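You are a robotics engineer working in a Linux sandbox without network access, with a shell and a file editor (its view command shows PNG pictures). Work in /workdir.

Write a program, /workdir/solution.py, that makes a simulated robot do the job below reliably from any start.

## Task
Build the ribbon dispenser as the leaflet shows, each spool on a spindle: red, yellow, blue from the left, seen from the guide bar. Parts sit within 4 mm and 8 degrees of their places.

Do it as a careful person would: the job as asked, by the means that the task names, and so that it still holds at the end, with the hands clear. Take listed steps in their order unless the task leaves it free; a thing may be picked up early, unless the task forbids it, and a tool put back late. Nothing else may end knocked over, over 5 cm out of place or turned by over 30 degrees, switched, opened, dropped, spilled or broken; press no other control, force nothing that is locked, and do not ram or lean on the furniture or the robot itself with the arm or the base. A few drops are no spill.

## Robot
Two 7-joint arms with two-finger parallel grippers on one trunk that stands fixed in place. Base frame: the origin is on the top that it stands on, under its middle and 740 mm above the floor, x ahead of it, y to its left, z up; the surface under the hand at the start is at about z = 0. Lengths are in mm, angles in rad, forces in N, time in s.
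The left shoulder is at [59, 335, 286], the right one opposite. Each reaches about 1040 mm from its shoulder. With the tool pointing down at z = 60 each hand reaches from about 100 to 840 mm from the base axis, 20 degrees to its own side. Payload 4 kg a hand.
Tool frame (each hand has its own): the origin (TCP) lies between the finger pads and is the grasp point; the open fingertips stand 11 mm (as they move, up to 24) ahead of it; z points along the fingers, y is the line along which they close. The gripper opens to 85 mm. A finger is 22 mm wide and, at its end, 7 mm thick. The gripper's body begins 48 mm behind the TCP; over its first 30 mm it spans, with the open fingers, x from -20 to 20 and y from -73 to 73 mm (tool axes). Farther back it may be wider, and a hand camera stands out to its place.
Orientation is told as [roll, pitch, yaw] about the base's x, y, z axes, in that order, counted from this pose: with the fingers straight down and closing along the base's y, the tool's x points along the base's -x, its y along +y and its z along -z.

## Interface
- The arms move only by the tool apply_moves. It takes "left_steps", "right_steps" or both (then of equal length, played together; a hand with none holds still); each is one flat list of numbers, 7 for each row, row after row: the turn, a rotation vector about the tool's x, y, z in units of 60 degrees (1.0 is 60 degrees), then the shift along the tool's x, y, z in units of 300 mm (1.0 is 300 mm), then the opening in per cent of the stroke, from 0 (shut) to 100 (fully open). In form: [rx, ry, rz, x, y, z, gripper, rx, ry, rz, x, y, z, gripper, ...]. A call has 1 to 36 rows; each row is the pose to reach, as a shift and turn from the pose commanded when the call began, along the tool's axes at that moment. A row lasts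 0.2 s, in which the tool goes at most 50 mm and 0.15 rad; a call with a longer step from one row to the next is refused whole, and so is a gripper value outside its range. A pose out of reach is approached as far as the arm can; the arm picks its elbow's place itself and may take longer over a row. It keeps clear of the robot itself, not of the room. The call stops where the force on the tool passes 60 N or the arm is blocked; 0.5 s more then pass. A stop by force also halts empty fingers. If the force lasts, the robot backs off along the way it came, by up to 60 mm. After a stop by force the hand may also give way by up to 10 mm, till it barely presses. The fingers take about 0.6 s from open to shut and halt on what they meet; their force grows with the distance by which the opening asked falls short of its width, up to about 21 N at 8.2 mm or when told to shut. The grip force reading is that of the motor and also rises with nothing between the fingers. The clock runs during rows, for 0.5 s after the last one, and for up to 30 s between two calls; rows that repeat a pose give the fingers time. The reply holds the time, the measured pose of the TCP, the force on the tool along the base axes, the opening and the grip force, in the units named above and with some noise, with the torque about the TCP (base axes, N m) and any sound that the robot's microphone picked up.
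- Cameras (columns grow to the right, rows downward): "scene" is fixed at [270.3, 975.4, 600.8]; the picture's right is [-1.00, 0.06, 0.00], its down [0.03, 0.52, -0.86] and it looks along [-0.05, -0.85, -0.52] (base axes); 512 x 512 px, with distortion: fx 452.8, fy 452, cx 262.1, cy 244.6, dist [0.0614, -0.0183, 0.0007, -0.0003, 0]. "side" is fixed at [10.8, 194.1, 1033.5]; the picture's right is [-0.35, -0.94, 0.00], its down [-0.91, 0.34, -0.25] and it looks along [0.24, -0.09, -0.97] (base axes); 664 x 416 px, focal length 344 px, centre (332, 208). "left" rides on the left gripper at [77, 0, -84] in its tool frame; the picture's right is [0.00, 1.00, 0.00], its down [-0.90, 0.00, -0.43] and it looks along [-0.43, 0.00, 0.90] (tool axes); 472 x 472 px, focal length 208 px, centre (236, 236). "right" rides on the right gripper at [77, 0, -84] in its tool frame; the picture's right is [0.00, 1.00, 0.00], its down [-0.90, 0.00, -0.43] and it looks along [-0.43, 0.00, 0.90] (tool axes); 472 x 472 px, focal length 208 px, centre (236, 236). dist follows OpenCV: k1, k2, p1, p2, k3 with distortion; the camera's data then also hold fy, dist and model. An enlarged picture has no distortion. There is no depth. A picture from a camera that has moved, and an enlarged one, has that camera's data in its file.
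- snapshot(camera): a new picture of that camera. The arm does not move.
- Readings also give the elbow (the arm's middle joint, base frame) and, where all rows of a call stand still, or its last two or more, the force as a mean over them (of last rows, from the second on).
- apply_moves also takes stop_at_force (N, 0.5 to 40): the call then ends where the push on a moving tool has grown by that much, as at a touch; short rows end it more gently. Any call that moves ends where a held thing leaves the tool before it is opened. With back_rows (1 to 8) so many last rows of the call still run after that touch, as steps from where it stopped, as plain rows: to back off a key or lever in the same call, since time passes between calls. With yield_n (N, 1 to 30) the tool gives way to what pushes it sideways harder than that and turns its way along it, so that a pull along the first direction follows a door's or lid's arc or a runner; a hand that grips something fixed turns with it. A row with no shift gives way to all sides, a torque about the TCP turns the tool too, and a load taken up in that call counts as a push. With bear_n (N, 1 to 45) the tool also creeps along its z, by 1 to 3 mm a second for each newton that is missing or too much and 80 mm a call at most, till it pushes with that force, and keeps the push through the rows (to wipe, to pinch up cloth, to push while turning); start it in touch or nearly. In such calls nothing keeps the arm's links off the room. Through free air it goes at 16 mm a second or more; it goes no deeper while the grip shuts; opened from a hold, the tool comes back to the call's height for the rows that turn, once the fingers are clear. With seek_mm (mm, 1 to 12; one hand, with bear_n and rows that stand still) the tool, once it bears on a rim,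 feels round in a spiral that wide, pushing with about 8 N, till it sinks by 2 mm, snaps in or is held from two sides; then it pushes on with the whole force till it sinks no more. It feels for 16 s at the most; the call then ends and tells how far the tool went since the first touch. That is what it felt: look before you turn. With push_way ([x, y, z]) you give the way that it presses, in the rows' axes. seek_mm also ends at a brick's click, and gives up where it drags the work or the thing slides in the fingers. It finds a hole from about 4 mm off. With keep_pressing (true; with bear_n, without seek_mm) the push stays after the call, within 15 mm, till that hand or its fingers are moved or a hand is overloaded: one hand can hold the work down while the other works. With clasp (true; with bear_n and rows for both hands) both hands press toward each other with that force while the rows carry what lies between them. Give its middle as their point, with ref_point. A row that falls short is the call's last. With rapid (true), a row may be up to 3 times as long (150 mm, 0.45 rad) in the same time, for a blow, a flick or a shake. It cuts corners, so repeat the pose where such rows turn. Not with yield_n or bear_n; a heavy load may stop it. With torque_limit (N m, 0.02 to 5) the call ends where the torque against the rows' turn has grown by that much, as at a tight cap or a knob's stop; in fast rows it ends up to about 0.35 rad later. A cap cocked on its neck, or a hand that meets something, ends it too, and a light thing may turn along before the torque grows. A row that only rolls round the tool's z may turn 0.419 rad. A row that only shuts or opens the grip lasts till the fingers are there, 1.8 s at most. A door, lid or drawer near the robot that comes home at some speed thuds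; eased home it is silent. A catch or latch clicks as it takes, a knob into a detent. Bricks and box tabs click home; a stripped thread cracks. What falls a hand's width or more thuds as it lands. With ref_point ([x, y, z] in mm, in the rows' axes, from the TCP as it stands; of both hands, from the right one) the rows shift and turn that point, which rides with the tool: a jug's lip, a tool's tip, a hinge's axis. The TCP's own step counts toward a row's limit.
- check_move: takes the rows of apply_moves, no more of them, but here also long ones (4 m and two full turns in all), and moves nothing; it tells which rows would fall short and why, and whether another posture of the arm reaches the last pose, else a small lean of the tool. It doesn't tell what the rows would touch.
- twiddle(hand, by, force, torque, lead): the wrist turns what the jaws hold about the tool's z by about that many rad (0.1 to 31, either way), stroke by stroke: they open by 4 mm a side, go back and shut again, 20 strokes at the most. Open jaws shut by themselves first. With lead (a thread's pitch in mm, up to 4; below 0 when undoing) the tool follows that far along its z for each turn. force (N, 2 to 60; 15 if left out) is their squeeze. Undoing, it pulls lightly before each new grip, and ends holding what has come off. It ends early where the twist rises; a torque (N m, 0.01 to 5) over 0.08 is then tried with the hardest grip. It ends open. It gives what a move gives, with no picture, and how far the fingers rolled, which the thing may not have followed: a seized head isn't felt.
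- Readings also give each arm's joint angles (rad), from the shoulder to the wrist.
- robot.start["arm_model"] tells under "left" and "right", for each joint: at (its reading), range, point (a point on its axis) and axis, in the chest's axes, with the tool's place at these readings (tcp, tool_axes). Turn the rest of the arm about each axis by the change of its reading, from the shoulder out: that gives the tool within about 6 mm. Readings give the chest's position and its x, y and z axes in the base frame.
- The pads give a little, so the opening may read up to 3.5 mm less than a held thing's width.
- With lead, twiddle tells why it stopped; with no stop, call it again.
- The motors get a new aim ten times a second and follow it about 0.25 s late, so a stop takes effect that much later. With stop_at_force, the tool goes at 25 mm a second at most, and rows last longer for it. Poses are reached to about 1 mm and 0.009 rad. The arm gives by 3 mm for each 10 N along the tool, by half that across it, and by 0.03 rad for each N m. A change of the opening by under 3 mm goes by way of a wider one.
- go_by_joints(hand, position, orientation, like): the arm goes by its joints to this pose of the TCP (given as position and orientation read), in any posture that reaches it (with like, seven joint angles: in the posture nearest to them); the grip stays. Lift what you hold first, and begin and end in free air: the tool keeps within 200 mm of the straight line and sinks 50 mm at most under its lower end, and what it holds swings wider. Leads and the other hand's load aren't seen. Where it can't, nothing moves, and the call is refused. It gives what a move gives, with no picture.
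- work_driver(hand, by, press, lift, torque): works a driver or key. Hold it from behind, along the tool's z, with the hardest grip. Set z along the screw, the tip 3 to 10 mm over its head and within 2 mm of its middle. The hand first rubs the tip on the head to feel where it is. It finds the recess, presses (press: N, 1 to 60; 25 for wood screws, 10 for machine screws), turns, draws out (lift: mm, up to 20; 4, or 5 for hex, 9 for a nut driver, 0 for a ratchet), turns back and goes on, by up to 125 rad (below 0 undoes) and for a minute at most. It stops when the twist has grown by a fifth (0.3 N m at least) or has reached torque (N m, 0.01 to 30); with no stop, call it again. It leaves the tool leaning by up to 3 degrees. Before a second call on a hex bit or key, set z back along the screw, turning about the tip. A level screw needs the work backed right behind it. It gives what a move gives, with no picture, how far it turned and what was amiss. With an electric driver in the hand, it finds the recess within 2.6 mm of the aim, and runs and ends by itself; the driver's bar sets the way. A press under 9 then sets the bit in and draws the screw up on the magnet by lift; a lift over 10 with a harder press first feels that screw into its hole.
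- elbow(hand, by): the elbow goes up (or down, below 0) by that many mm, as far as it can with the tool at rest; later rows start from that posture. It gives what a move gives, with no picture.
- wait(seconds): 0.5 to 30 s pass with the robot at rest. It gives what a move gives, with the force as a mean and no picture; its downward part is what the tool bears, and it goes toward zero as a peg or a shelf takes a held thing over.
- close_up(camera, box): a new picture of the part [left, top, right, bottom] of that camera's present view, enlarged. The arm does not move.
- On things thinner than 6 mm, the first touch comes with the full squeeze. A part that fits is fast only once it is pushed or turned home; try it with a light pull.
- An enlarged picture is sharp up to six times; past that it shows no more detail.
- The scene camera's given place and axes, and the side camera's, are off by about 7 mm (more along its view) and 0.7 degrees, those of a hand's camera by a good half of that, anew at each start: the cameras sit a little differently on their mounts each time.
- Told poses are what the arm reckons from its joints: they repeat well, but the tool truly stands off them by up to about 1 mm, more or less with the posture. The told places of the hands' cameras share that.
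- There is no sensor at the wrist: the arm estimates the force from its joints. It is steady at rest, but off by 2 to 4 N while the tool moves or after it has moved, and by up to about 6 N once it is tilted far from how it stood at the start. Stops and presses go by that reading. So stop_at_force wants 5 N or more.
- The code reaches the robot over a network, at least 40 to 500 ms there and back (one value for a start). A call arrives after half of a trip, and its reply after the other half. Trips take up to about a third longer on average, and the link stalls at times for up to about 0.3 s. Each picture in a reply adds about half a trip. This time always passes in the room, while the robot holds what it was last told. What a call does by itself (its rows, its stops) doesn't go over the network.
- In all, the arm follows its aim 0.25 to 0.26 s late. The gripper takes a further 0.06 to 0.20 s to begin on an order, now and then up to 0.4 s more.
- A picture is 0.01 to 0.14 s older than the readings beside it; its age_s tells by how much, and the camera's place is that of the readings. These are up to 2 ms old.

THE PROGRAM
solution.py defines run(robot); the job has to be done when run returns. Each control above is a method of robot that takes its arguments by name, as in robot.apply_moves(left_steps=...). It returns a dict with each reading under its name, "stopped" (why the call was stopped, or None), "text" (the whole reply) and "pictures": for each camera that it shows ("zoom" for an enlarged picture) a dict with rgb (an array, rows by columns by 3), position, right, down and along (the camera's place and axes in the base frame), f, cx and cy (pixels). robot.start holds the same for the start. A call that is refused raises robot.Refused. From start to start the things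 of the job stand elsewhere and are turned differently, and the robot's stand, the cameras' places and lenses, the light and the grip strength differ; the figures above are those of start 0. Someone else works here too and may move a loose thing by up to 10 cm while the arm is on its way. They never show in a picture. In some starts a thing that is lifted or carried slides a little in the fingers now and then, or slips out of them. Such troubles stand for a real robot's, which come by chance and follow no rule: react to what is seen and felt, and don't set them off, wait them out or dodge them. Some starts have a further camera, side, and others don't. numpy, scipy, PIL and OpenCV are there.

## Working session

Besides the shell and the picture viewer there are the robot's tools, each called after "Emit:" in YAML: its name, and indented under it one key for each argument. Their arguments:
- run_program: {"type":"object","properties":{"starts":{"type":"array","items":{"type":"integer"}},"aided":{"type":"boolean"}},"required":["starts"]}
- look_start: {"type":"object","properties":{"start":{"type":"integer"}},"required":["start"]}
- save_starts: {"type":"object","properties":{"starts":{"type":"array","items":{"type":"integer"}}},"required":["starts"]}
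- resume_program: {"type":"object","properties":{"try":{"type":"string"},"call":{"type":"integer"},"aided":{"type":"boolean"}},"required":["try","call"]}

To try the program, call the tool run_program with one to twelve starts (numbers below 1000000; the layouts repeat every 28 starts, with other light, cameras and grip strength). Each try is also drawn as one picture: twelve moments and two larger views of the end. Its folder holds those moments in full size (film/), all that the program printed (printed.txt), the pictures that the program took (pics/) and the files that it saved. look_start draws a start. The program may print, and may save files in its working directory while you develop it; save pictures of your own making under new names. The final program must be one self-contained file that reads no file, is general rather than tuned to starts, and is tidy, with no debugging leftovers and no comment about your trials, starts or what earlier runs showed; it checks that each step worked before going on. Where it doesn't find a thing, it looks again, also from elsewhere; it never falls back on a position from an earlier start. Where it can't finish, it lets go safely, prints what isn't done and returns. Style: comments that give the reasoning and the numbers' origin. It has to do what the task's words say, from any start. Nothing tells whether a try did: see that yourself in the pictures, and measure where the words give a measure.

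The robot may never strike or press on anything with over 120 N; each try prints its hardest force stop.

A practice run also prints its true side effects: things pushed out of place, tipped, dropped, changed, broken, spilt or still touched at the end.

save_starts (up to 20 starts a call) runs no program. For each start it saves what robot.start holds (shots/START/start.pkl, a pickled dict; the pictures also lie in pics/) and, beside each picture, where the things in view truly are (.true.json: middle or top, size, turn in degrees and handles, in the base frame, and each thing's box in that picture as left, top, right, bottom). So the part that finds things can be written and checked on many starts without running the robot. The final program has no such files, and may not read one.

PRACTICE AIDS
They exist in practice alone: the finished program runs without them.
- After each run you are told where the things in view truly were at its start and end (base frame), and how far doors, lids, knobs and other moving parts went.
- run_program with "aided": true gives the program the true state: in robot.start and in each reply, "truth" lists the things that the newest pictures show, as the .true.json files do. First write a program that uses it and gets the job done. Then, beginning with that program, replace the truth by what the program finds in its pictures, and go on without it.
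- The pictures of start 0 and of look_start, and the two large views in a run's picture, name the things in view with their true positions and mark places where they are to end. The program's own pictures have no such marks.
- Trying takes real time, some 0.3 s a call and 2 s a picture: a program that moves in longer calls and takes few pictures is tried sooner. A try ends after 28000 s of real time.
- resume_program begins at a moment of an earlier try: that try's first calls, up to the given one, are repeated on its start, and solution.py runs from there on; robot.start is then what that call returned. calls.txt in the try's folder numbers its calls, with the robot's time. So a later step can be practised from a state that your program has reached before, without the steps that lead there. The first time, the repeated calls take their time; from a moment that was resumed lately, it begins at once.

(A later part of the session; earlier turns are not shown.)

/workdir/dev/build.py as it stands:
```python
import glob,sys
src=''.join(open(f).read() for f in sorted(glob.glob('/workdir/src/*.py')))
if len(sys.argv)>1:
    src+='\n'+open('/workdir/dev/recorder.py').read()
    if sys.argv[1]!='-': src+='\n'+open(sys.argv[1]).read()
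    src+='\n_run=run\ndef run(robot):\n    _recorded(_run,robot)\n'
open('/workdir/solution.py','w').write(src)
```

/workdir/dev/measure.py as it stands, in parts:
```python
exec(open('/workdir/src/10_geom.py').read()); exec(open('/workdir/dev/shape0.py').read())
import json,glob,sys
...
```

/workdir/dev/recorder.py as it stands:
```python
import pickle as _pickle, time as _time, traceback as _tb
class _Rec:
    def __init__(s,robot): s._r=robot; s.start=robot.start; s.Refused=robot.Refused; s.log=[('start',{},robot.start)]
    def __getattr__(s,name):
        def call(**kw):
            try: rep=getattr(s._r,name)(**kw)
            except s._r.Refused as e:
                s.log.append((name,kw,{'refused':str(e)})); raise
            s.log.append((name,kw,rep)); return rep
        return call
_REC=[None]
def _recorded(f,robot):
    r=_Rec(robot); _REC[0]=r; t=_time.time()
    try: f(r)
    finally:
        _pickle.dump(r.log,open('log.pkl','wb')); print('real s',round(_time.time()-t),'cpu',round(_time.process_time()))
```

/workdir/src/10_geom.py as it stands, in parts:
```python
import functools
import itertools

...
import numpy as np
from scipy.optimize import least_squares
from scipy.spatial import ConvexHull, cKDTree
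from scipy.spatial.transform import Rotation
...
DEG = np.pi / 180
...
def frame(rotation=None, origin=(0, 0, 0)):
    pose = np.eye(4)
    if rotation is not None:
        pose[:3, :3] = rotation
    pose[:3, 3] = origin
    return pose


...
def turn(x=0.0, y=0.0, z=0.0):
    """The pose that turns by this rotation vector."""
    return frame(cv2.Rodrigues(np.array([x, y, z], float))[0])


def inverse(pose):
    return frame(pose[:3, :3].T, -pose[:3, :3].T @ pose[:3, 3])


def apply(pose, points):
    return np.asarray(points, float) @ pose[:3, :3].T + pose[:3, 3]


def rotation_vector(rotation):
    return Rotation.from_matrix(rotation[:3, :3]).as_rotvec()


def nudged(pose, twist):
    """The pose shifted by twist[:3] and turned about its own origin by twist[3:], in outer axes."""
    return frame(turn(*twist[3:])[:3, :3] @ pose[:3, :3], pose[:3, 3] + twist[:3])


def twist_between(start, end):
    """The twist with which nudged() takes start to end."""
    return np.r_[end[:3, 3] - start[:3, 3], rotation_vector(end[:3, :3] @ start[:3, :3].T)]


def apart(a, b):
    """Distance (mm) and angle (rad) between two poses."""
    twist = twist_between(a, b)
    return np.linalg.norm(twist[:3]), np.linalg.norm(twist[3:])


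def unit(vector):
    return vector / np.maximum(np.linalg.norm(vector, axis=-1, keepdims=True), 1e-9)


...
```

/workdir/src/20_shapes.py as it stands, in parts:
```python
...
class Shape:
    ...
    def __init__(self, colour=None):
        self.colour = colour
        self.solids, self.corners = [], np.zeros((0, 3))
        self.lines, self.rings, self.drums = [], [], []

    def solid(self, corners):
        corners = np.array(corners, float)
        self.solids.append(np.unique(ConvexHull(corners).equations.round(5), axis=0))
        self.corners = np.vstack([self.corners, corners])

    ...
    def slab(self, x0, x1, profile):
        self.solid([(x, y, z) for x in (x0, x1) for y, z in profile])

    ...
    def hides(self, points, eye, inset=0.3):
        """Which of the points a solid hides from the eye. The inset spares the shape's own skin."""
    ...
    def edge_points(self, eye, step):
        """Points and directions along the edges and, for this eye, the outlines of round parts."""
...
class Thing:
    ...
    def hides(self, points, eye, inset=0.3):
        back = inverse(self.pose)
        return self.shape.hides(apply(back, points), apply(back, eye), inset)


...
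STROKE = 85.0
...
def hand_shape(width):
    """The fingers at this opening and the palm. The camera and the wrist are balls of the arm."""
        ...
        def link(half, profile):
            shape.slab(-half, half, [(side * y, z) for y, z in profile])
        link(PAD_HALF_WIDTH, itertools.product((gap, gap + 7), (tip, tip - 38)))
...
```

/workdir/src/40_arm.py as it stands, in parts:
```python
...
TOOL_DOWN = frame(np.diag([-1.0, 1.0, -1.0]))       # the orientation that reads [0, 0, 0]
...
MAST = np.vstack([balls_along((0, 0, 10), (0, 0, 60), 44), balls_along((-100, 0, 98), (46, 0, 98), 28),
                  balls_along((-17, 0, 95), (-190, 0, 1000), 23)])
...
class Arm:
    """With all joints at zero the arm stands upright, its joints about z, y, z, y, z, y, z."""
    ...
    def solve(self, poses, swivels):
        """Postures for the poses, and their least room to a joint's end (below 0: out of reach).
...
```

Emit:
run_program:
  starts: [7]

```text
start 7: the program ran to its end; ended at 77 s after 20 calls; force stops 0; side effects: none; picture: runs/008_start7/film.png
truly, at the start (base frame, mm): dispenser base middle [254.0, -6.0, 11.0], turned 56.0 degrees; dispenser cheek middle [128.0, -212.0, 37.0], turned -100.0 degrees; dispenser cheek middle [141.0, -160.0, 37.0], turned 69.0 degrees; dispenser cheek middle [215.0, -289.0, 37.0], turned -110.0 degrees; dispenser cheek middle [367.0, -414.0, 37.0], turned -117.0 degrees; spool spindle middle [337.0, -250.0, 20.0], turned 160.0 degrees; red ribbon spool middle [239.0, 228.0, 38.0], turned -157.0 degrees; spool spindle middle [378.0, -265.0, 20.0], turned -19.0 degrees; yellow ribbon spool middle [320.0, 262.0, 38.0], turned -157.0 degrees; spool spindle middle [422.0, -281.0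, 20.0], turned 161.0 degrees; blue ribbon spool middle [158.0, 194.0, 38.0], turned -157.0 degrees; guide bar middle [417.0, -121.0, 10.0], turned -104.0 degrees; leaflet middle [626.0, -14.0, 133.0], turned -93.0 degrees; spindle rest middle [379.0, -265.0, 10.0], turned -110.0 degrees; bow carton middle [660.0, -480.0, 55.0], turned -98.0 degrees; spool rest middle [237.0, 227.0, 8.0], turned -67.0 degrees
truly, at the end (base frame, mm): dispenser base middle [254.0, -6.0, 11.0], turned 56.0 degrees; dispenser cheek middle [128.0, -212.0, 37.0], turned -100.0 degrees; dispenser cheek middle [141.0, -160.0, 37.0], turned 69.0 degrees; dispenser cheek middle [215.0, -289.0, 37.0], turned -110.0 degrees; spool spindle middle [337.0, -250.0, 20.0], turned 160.0 degrees; red ribbon spool middle [239.0, 228.0, 38.0], turned -157.0 degrees; spool spindle middle [378.0, -265.0, 20.0], turned -19.0 degrees; yellow ribbon spool middle [320.0, 262.0, 38.0], turned -157.0 degrees; spool spindle middle [422.0, -281.0, 20.0], turned 161.0 degrees; blue ribbon spool middle [158.0, 194.0, 38.0], turned -157.0 degrees; guide bar middle [417.0, -121.0, 10.0], turned -104.0 degrees; spool rest middle [237.0, 227.0, 8.0], turned -67.0 degrees; spindle rest middle [379.0, -265.0, 10.0], turned -110.0 degrees; leaflet middle [626.0, -14.0, 133.0], turned -93.0 degrees
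.01  1.03 -2.24] [399.9, -49.7, 200.6] 26.1
right [400. -50. 200.] 29.1 None [-0.28] [ 0.09  0.6  -0.93  1.67  0.52  1.14 -3.08] [ 0.06 -0.04  0.1  -0.   -0.07 -0.02  0.06] [-0.1  0.3  0.1] [-2.14  2.9   1.27] ['pictures']
   rows [ 0.37  0.59 -0.47  1.79  0.34  0.84 -2.92] [399.7, -49.7, 119.6] 30.3
   rows [ 0.39  0.46 -0.43  1.68  0.22  1.05 -2.81] [399.1, -50.1, 200.1] 31.7
right [130. 120. 200.] 42.5 None [0.99] [ 1.41  0.45 -0.    1.64 -0.    1.05  0.68] [-0.02  0.   -0.03 -0.    0.01 -0.   -0.02] [ 0.7 -0.1 -0.5] [ 0.   0.  -4.8] ['pictures']
   rows [ 1.39  0.56 -0.04  1.75  0.03  0.83  0.65] [130.1, 119.6, 119.4] 43.7
   rows [ 1.4   0.45 -0.02  1.64  0.01  1.05  0.67] [130.1, 119.8, 200.1] 44.9
right [ 400. -400.  200.] 50.4 None [0.5] [-0.21  0.23 -0.    1.98  0.    0.94  2.3 ] [-0.02  0.   -0.02 -0.    0.   -0.   -0.01] [ 0.4 -0.1  0. ] [ 0.   0.  -4.8] ['pictures']
right [ 400. -400.  200.] 64.2 None [0.57] [-0.21  0.23 -0.    1.98  0.    0.94 -2.24] [-0.01 -0.   -0.01  0.    0.   -0.   -0.  ] [ 0.  -0.3 -0.3] [ 0.    0.   -0.13] ['pictures']
right [250.   0. 200.] 71.3 None [0.76] [ 2.29  0.46  1.27  2.08 -0.12  0.73 -1.01] [-0.01 -0.01 -0.02  0.    0.02 -0.01 -0.02] [ 0.1  0.1 -0.2] [ 3.68 -1.01 -5.03] ['pictures']
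time_s: 71.3
left_position: [60.2, 629.6, 329.7]
left_orientation: [-0.002, -0.003, -1.569]
left_contact_force: [1.1, 0.6, -0.6]
left_ft_torque: [-0.27, 0.14, 0.0]
left_width: 85.1
left_grasp_force: 0.1
left_joint angles: [-1.274, -0.024, 0.293, 1.81, 0.009, 1.358, -0.009]
left_elbow: [52.1, 324.1, 706.9]
right_position: [250.1, 0.1, 199.8]
right_orientation: [-0.004, 0.401, 3.135]
right_contact_force: [0.1, -1.0, 0.7]
right_ft_torque: [0.23, 0.2, 0.0]
right_width: 85.1
right_grasp_force: 0.0
right_joint angles: [2.286, 0.449, 1.257, 2.08, -0.106, 0.723, -1.035]
right_elbow: [-55.9, -182.1, 662.0]
chest position: [0.1, 0.1, 285.9]
chest axes: [[1.0, 0.0, 0.0], [0.0, 1.0, 0.0], [0.0, 0.0, 1.0]]
right [250.   0. 190.] 72.3 None [0.79] [ 2.27  0.47  1.24  2.09 -0.14  0.7  -1.01] [-0.01 -0.01 -0.01  0.    0.01 -0.01 -0.01] [-0.3  0.1 -0.5] [1.84 0.   2.37] ['pictures']
right [251.   0. 190.] 73.1 None [0.79] [ 2.26  0.47  1.24  2.09 -0.14  0.7  -1.01] [-0.01 -0.01 -0.01  0.    0.02 -0.01 -0.01] [ 0.8 -0.2 -0.3] [ 1.84 -0.   -0.81] ['pictures']
right [251.   0. 190.] 77.0 None [1.06] [ 1.36  0.26 -0.    2.07  0.56  0.8  -1.75] [-0.01  0.   -0.01 -0.   -0.    0.    0.  ] [ 0.4 -0.4 -0.2] [-1.84  2.   -2.37] ['pictures']
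real s 39 cpu 1
```

```bash
cd /workdir; cat $(ls -d runs/* | tail -1)/printed.txt | cut -c1-260
```

```text
left [380. 330. 330.] 4.7 None [0.69] [-0.    0.03  0.    1.76  0.    1.36  1.05] [ 0.05 -0.    0.05  0.   -0.   -0.    0.  ] [-0.5  0.1 -0.1] [ 0.   0.  -0.4] ['pictures']
left [ 60. 630. 330.] 9.3 None [0.69] [-1.58 -0.02  0.    1.8   0.    1.36  0.  ] [ 0.3  -0.01  0.29  0.01  0.01  0.   -0.01] [-0.1 -0.5 -0.4] [-3.   -0.01  3.8 ] ['pictures']
right [400. -50. 200.] 15.8 None [1.01] [ 0.69  0.42 -0.    1.69 -0.    1.03 -0.69] [-0. -0. -0.  0.  0. -0. -0.] [0.3 0.3 0.3] [ 1.   -4.   -0.41] ['pictures']
   rows [ 0.68  0.54 -0.    1.8   0.    0.8  -0.69] [400.1, -50.0, 119.7] 17.1
   rows [ 0.68  0.41 -0.01  1.69  0.    1.03 -0.69] [400.1, -50.1, 200.3] 18.3
right [400. -50. 200.] 23.6 None [0.55] [ 0.69  0.42 -0.    1.69  0.    1.03 -2.26] [ 0.02 -0.    0.02  0.   -0.01 -0.    0.01] [ 0.2 -0.1  0.1] [-2.   -2.    3.21] ['pictures']
   rows [ 0.7   0.53  0.03  1.81 -0.02  0.8  -2.24] [400.1, -50.6, 119.6] 24.8
   rows [ 0.72  0.41  0.04  1.69 -0.01  1.03 -2.24] [399.9, -49.7, 200.6] 26.1
right [400. -50. 200.] 29.1 None [-0.28] [ 0.09  0.6  -0.93  1.67  0.52  1.14 -3.08] [ 0.06 -0.04  0.1  -0.   -0.07 -0.02  0.06] [-0.1  0.3  0.1] [-2.14  2.9   1.27] ['pictures']
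   rows [ 0.37  0.59 -0.47  1.79  0.34  0.84 -2.92] [399.7, -49.7, 119.6] 30.3
   rows [ 0.39  0.46 -0.43  1.68  0.22  1.05 -2.81] [399.1, -50.1, 200.1] 31.7
right [130. 120. 200.] 42.5 None [0.99] [ 1.41  0.45 -0.    1.64 -0.    1.05  0.68] [-0.02  0.   -0.03 -0.    0.01 -0.   -0.02] [ 0.7 -0.1 -0.5] [ 0.   0.  -4.8] ['pictures']
   rows [ 1.39  0.56 -0.04  1.75  0.03  0.83  0.65] [130.1, 119.6, 119.4] 43.7
   rows [ 1.4   0.45 -0.02  1.64  0.01  1.05  0.67] [130.1, 119.8, 200.1] 44.9
right [ 400. -400.  200.] 50.4 None [0.5] [-0.21  0.23 -0.    1.98  0.    0.94  2.3 ] [-0.02  0.   -0.02 -0.    0.   -0.   -0.01] [ 0.4 -0.1  0. ] [ 0.   0.  -4.8] ['pictures']
right [ 400. -400.  200.] 64.2 None [0.57] [-0.21  0.23 -0.    1.98  0.    0.94 -2.24] [-0.01 -0.   -0.01  0.    0.   -0.   -0.  ] [ 0.  -0.3 -0.3] [ 0.    0.   -0.13] ['pictures']
right [250.   0. 200.] 71.3 None [0.76] [ 2.29  0.46  1.27  2.08 -0.12  0.73 -1.01] [-0.01 -0.01 -0.02  0.    0.02 -0.01 -0.02] [ 0.1  0.1 -0.2] [ 3.68 -1.01 -5.03] ['pictures']
time_s: 71.3
left_position: [60.2, 629.6, 329.7]
left_orientation: [-0.002, -0.003, -1.569]
left_contact_force: [1.1, 0.6, -0.6]
left_ft_torque: [-0.27, 0.14, 0.0]
left_width: 85.1
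left_grasp_force: 0.1
left_joint angles: [-1.274, -0.024, 0.293, 1.81, 0.009, 1.358, -0.009]
left_elbow: [52.1, 324.1, 706.9]
right_position: [250.1, 0.1, 199.8]
right_orientation: [-0.004, 0.401, 3.135]
right_contact_force: [0.1, -1.0, 0.7]
right_ft_torque: [0.23, 0.2, 0.0]
right_width: 85.1
right_grasp_force: 0.0
right_joint angles: [2.286, 0.449, 1.257, 2.08, -0.106, 0.723, -1.035]
right_elbow: [-55.9, -182.1, 662.0]
chest position: [0.1, 0.1, 285.9]
chest axes: [[1.0, 0.0, 0.0], [0.0, 1.0, 0.0], [0.0, 0.0, 1.0]]
right [250.   0. 190.] 72.3 None [0.79] [ 2.27  0.47  1.24  2.09 -0.14  0.7  -1.01] [-0.01 -0.01 -0.01  0.    0.01 -0.01 -0.01] [-0.3  0.1 -0.5] [1.84 0.   2.37] ['pictures']
right [251.   0. 190.] 73.1 None [0.79] [ 2.26  0.47  1.24  2.09 -0.14  0.7  -1.01] [-0.01 -0.01 -0.01  0.    0.02 -0.01 -0.01] [ 0.8 -0.2 -0.3] [ 1.84 -0.   -0.81] ['pictures']
right [251.   0. 190.] 77.0 None [1.06] [ 1.36  0.26 -0.    2.07  0.56  0.8  -1.75] [-0.01  0.   -0.01 -0.   -0.    0.    0.  ] [ 0.4 -0.4 -0.2] [-1.84  2.   -2.37] ['pictures']
real s 39 cpu 1
```

```bash
cd /workdir; cat > src/30_view.py <<'E'

# ----------------------------------------------------------------------------------------------
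# Pictures, and fitting a shape's edges to them.
# ----------------------------------------------------------------------------------------------


class View:
    """A picture with its camera. `blockers` are the robot's own parts that may stand in it."""

    def __init__(self, picture, camera=None, blockers=(), balls=np.zeros((0, 4))):
        self.rgb = np.ascontiguousarray(picture["rgb"])
        self.size = np.array(self.rgb.shape[1::-1])
        self.f = float(picture["f"])
        self.centre = np.array([picture["cx"], picture["cy"]], float) - 0.5
        if "dist" in picture:
            lens = np.array([[self.f, 0, self.centre[0]], [0, picture["fy"], self.centre[1]], [0, 0, 1]])
            plain = np.array([[self.f, 0, self.centre[0]], [0, self.f, self.centre[1]], [0, 0, 1]])
            self.rgb = cv2.undistort(self.rgb, lens, np.array(picture["dist"], float), None, plain)
        axes = np.transpose([picture["right"], picture["down"], picture["along"]])
        self.told = frame(Rotation.from_matrix(axes).as_matrix(), picture["position"])
        self.camera = self.told if camera is None else camera
        self.blockers, self.balls = list(blockers), balls

    @property
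    def eye(self):
        return self.camera[:3, 3]

    def depth(self, points):
        return (points - self.eye) @ self.camera[:3, 2]

    def scale(self, point):
        """Pixels for a mm at this point."""
        return self.f / max(self.depth(point), 30.0)

    def project(self, points):
        local = (points - self.eye) @ self.camera[:3, :3]
        return local[..., :2] / np.maximum(local[..., 2:], 1e-3) * self.f + self.centre

    def contains(self, pixels, margin=3):
        return ((pixels >= margin) & (pixels <= self.size - 1 - margin)).all(-1)

    @functools.cached_property
    def blocked(self):
        """Mask of the pixels that the robot itself covers, with 2 mm to spare round the fingers."""
        mask = np.zeros(self.rgb.shape[:2], np.uint8)
        for thing in self.blockers:
            for corners in thing.shape.pieces:
                corners = apply(thing.pose, corners)
                corners = corners[self.depth(corners) > 5]
                if len(corners) > 2:
                    pixels = np.clip(self.project(corners), -2e4, 2e4).round().astype(np.int32)
                    cv2.fillConvexPoly(mask, cv2.convexHull(pixels), 1)
        spare = 2 * int(self.f / 120 * 1.5) + 1
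        mask = cv2.dilate(mask, np.ones((spare, spare), np.uint8))
        for ball in self.balls:
            away = np.linalg.norm(ball[:3] - self.eye)
            if self.depth(ball[:3]) > ball[3]:
                axis = (ball[:3] - self.eye) / away
                u = unit(np.cross(axis, self.camera[:3, 0] + 0.1))
                angle = np.arange(12)[:, None] * np.pi / 6
                rim = ball[:3] + 1.12 * ball[3] * (np.cos(angle) * u + np.sin(angle) * np.cross(axis, u))
                cv2.fillConvexPoly(mask, np.clip(self.project(rim), -2e4, 2e4).astype(np.int32), 1)
        return mask > 0

    def open_at(self, points):
        """Pixels of the points, and which of them are in the picture and clear of the robot."""
        pixels = self.project(points)
        seen = self.contains(pixels)
        column, row = np.moveaxis(pixels[seen].round().astype(int), -1, 0)
        seen[seen] = ~self.blocked[row, column]
        return pixels, seen

    @functools.cached_property
    def smooth(self):
        """A root evens out the contrast between dark wood and bright plastic."""
        return cv2.GaussianBlur(np.sqrt(self.rgb.astype(np.float32) + 12) * 20, (0, 0), 0.8)

    @functools.cached_property
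    def grain(self):
        """The slope that the picture's grain alone gives."""
        return float(np.median(np.linalg.norm(np.diff(self.smooth[::4], axis=1), axis=2)))


def lookup(image, pixels):
    """The image's values at fractional pixels of any array shape."""
    flat = pixels.reshape(-1, 2).astype(np.float32)
    padded = np.resize(flat, (len(flat) // 1024 + 1, 1024, 2))
    values = cv2.remap(image, padded, None, cv2.INTER_LINEAR, borderMode=cv2.BORDER_REPLICATE)
    return values.reshape(-1, *image.shape[2:])[:len(flat)].reshape(pixels.shape[:-1] + image.shape[2:])


class Traces:
    """A shape's visible edge points in one view, with the picture's slope across each of them."""

    STEP = 0.5      # pixels between the samples across an edge

    def __init__(self, view, shape, pose, others, reach, spacing=4.0):
        middle = apply(pose, shape.middle)
        scale = view.scale(middle)
        eye = apply(inverse(pose), view.eye)
        local, along = shape.edge_points(eye, max(spacing / scale, shape.radius / 60))
        points = apply(pose, local)
        pixels, keep = view.open_at(points)
        tangent = view.project(apply(pose, local + 0.1 * along)) - pixels
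        keep &= np.linalg.norm(tangent, axis=1) > 0.025 * scale     # not seen end-on
        keep[keep] = ~shape.hides(local[keep], eye)
        for other in others:
            if keep.any():
                keep[keep] = ~other.hides(points[keep], view.eye)
        self.view, self.local, self.pixels = view, local[keep], pixels[keep]
        tangent = unit(tangent[keep])
        self.normal = tangent[:, ::-1] * (1, -1)
        self.offsets = np.arange(-np.ceil(reach) - 1, np.ceil(reach) + 1.1, self.STEP)
        across = self.pixels[:, None] + self.offsets[:, None] * self.normal[:, None]
        profile = sum(lookup(view.smooth, across + k * tangent[:, None]) for k in (-1.5, 0, 1.5)) / 3
        self.slope = np.linalg.norm(profile[:, 2:] - profile[:, :-2], axis=2)
        self.offsets = self.offsets[1:-1]
        self.faint = 0.7 + 1.3 * view.grain
        # Two edges within 3 pixels blur into one line that lies on neither.
        self.lone = np.ones(len(self.local), bool)
        a, b = cKDTree(self.pixels).query_pairs(spacing, output_type="ndarray").T
        gap = np.abs(((self.pixels[a] - self.pixels[b]) * self.normal[a]).sum(1))
        crowded = (gap > 0.6) & (gap < 3)
        self.lone[a[crowded]] = self.lone[b[crowded]] = False

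    def rates(self, pose):
        """Pixels across the edge for each unit of the six parts of a twist of the pose."""
        view, points = self.view, apply(pose, self.local)
        ray = (view.project(points) - view.centre) / view.f
        pull = np.c_[self.normal, -(self.normal * ray).sum(1)] * (view.f / view.depth(points))[:, None]
        pull = pull @ view.camera[:3, :3].T
        return np.c_[pull, np.cross(points - pose[:3, 3], pull)]

    def moved(self, pose):
        """How far across its edge each point lies at another pose, in pixels."""
        return ((self.view.project(apply(pose, self.local)) - self.pixels) * self.normal).sum(1)

    @functools.cached_property
    def peaks(self):
        """Where the slope peaks, to a fraction of a pixel, and how clearly (0 to 1)."""
        left, mid, right = self.slope[:, :-2], self.slope[:, 1:-1], self.slope[:, 2:]
        is_peak = (mid >= left) & (mid > right) & (mid > self.faint)
        # A sharpened picture has faint echoes beside each strong edge.
        is_peak &= mid > 0.3 * maximum_filter1d(mid, 13, axis=1)
        place = self.offsets[1:-1] + self.STEP / 2 * (left - right) / np.minimum(left - 2 * mid + right, -1e-6)
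        return place, is_peak * np.minimum(mid / (4 * self.faint), 1.0)

    def misses(self, pose, tolerance):
        """For each point the way to the likeliest edge in the picture, and that edge's weight."""
        place, clarity = self.peaks
        miss = place - self.moved(pose)[:, None]
        weight = clarity * np.maximum(1 - (miss / tolerance) ** 2, 0) ** 2
        rows, best = np.arange(len(miss)), weight.argmax(1)
        return miss[rows, best], weight[rows, best]


Fit = collections.namedtuple("Fit", "pose support count spread")


def best_nudge(traces, pose, freedom, steps=9):
    """Try a grid over the twists (rows of `freedom`); the one that lays most points on edges wins."""
    grid = np.array(list(itertools.product(np.linspace(-1, 1, steps), repeat=len(freedom))))
    twists, score = grid @ freedom, -0.02 * (grid ** 2).sum(1)
    count = sum(len(trace.local) for trace in traces)
    for trace in traces:
        rates = trace.rates(pose)
        blur = np.abs(rates @ freedom.T).mean() / (steps - 1) / trace.STEP
        _, clarity = trace.peaks
        near = gaussian_filter1d(clarity, 1.5 + blur, axis=1) * (1.5 + blur) * 2.5
        index = ((twists @ rates.T - trace.offsets[1]) / trace.STEP).round().astype(int)
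        index = np.clip(index, 0, near.shape[1] - 1)
        score += np.minimum(near, 1)[np.arange(len(rates)), index].sum(1) / count
    return nudged(pose, twists[score.argmax()])


def fit_edges(shape, pose, views, doubt, others=(), search=None):
    """Fit the pose to the pictures' edges.

    doubt: how far the pose may be off, as the standard deviations of the six parts of a twist, or
    as six twists in rows. search: up to four twists over which a grid is tried first.
    The fit's support is the share of the visible edge points that lie on an edge in the pictures,
    its spread the standard deviations that remain.
    """
    doubt = np.diag(doubt) if np.ndim(doubt) == 1 else doubt
    stiffness = np.linalg.inv(doubt.T @ doubt)
    start = pose

    def traces_at(reach_mm, least_pixels, spacing=4.0):
        middle = apply(pose, shape.middle)
        found = [Traces(view, shape, pose, others, reach_mm * view.scale(middle) + least_pixels, spacing)
                 for view in views if view.depth(middle) > 40]
        return [trace for trace in found if len(trace.local) > 3]

    if search is not None:
        for share in (1.0, 0.35):
            freedom = np.array(search) * share
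            reach = np.linalg.norm(freedom[:, :3].sum(0)) + shape.radius * np.linalg.norm(freedom[:, 3:])
            traces = traces_at(reach, 3, 6.0)
            if traces:
                pose = best_nudge(traces, pose, freedom, 11 if len(freedom) < 4 else 7)
    for tolerance_mm, least_pixels in ((1.2, 2.5), (0.5, 2.0), (0.1, 1.5)):
        traces = traces_at(tolerance_mm, least_pixels + 1)
        if not traces:
            return Fit(start, 0.0, 0, np.full(6, np.inf))
        for _ in range(4):
            # A line's points share their errors, so each counts as if it were off by a pixel.
            normal, pull = stiffness.copy(), stiffness @ twist_between(pose, start)
            for trace in traces:
                tolerance = tolerance_mm * trace.view.scale(pose[:3, 3]) + least_pixels
                miss, weight = trace.misses(pose, tolerance)
                weight = weight * np.where(trace.lone, 1.0, 0.15)
                rates = trace.rates(pose)
                normal += rates.T @ (rates * weight[:, None])
                pull += rates.T @ (weight * miss)
            pose = nudged(pose, np.linalg.solve(normal, pull))
    on_edge = np.concatenate([trace.misses(pose, 2.0)[1] > 0.15 for trace in traces])
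    return Fit(pose, on_edge.mean(), len(on_edge), np.sqrt(np.diag(np.linalg.inv(normal))))

E
python3 - <<'E'
import re
p='/workdir/src/10_geom.py'; s=open(p).read()
s=s.replace("import functools\n","import collections\nimport functools\n").replace("from scipy.optimize","from scipy.ndimage import gaussian_filter1d, maximum_filter1d\nfrom scipy.optimize").replace("from scipy.spatial import","from scipy.sparse.csgraph import dijkstra\nfrom scipy.spatial import")
open(p,'w').write(s)
p='/workdir/src/20_shapes.py'; s=open(p).read()
s=s.replace("self.solids, self.corners = [], np.zeros((0, 3))","self.pieces, self.solids, self.corners = [], [], np.zeros((0, 3))")
s=s.replace("        corners = np.array(corners, float)\n        self.solids","        corners = np.array(corners, float)\n        self.pieces.append(corners)\n        self.solids")
s=s.replace("""            shape.slab(-half, half, [(side * y, z) for y, z in profile])""","""            shape.slab(-half, half, [(side * y, z) for y, z in profile])""")
open(p,'w').write(s)
E
cat > src/50_hand.py <<'E'

# ----------------------------------------------------------------------------------------------
# One hand: its moves, its grip and its camera.
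# ----------------------------------------------------------------------------------------------

ROW_SHIFT, ROW_TURN, MOST_ROWS = 45.0, 0.14, 36      # a little under what a row may take
SHARPEST_BOX = 472 / 6                                # an enlargement is sharp up to six times


class Trouble(Exception):
    """A step did not go as planned; the job looks round again and goes on from what it sees."""


class Hand:
    def __init__(self, robot, side):
        self.robot, self.side, self.other = robot, side, None
        start = robot.start
        chest = frame(np.transpose(start["chest axes"]), start["chest position"])
        self.arm = Arm(start["arm_model"][side], chest)
        self.read(start)
        self.aim, self.opening = self.pose, min(STROKE, self.width)
        self.mount = inverse(self.pose) @ View(start["pictures"][side]).told
        self.calibrated = False

    def read(self, reply):
        side = self.side
        rotation = Rotation.from_euler("xyz", reply[side + "_orientation"]).as_matrix()
        self.pose = frame(rotation, reply[side + "_position"]) @ TOOL_DOWN
        self.posture = np.array(reply[side + "_joint angles"], float)
        self.width = float(reply[side + "_width"])
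        self.force = np.array(reply.get(side + "_mean force", reply[side + "_contact_force"]), float)

    def rows_to(self, poses, opening):
        """The flat list that apply_moves takes: steps from the present aim, along the tool's axes."""
        back, rows = inverse(self.aim), []
        for pose in poses:
            step = back @ pose
            rows += [*rotation_vector(step) / (60 * DEG), *step[:3, 3] / 300, 100 * opening / STROKE]
        return [float(number) for number in rows]

    def follow(self, poses, opening=None, **options):
        """Play one row for each pose. Returns why it was stopped, or None."""
        self.opening = self.opening if opening is None else float(np.clip(opening, 0, STROKE))
        for first in range(0, len(poses), MOST_ROWS):
            part = poses[first:first + MOST_ROWS]
            reply = self.robot.apply_moves(**{self.side + "_steps": self.rows_to(part, self.opening)},
                                           **options)
            self.read(reply)
            stopped = reply["stopped"]
            if not stopped and "out of reach" in reply["text"] and apart(self.pose, part[-1])[0] > 3:
                stopped = "out of reach"
            self.aim = self.pose if stopped else part[-1]
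            if stopped:
                return stopped
        return None

    def line(self, goal, step=ROW_SHIFT, start=None):
        """Poses along the straight way from the aim to the goal."""
        start = self.aim if start is None else start
        twist = twist_between(start, goal)
        count = int(max(np.linalg.norm(twist[:3]) / step, np.linalg.norm(twist[3:]) / ROW_TURN)) + 1
        return [nudged(start, twist * (k + 1) / count) for k in range(count)]

    def move(self, goal, step=ROW_SHIFT, opening=None, rest=0, **options):
        return self.follow(self.line(goal, step) + [goal] * rest, opening, **options)

    def grip(self, opening):
        return self.follow([self.aim] * 2, opening)

    def swing(self, pose, posture):
        """Go by the joints. Returns why it was stopped or refused, or None."""
        angles = Rotation.from_matrix((pose @ TOOL_DOWN)[:3, :3]).as_euler("xyz")
        try:
            reply = self.robot.go_by_joints(hand=self.side, position=pose[:3, 3].tolist(),
                                            orientation=angles.tolist(), like=posture.tolist())
        except self.robot.Refused as refusal:
            return f"refused: {refusal}"
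        self.read(reply)
        self.aim = self.pose if reply["stopped"] else pose
        return reply["stopped"]

    def balls(self):
        return np.c_[self.arm.balls(self.posture[None])[0], self.arm.radii]

    def view_of(self, picture):
        fingers = Thing("fingers", hand_shape(round(min(self.width, STROKE))), self.pose)
        balls = np.vstack([self.balls()[self.arm.link_of < 7], self.other.balls(), MAST])
        return View(picture, self.pose @ self.mount, [fingers], balls)

    def look(self, points=None):
        """A picture: the whole view, or enlarged to what shows these points."""
        if points is None:
            return self.view_of(self.robot.snapshot(camera=self.side)["pictures"][self.side])
        whole = View(self.robot.start["pictures"][self.side], self.pose @ self.mount)
        pixels = np.clip(whole.project(np.array(points)), 0, whole.size)
        low, high = pixels.min(0), pixels.max(0)
        half = np.clip((high - low).max() + 12, SHARPEST_BOX, whole.size.min()) / 2
        middle = np.clip((low + high) / 2, half, whole.size - half)
        box = [round(float(value)) for value in (*(middle - half), *(middle + half))]
        return self.view_of(self.robot.close_up(camera=self.side, box=box)["pictures"]["zoom"])

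E
cat > /tmp/t.py <<'E'
def run(robot):
    hands=[Hand(robot,s) for s in('left','right')]
    hands[0].other,hands[1].other=hands[1],hands[0]
    for h in hands:
        goal=h.aim.copy(); goal[2,3]=max(goal[2,3],330)
        h.move(goal); h.look()
        way=np.sign(-h.posture[6])
        for k in range(2):
            q=h.posture.copy(); q[6]+=way*2.1
            T=h.aim@turn(z=way*2.1*h.arm.signs[6])
            print(h.swing(T,q),h.posture-q); h.look()
E
python3 dev/build.py /tmp/t.py
```

```text
(no output)
```

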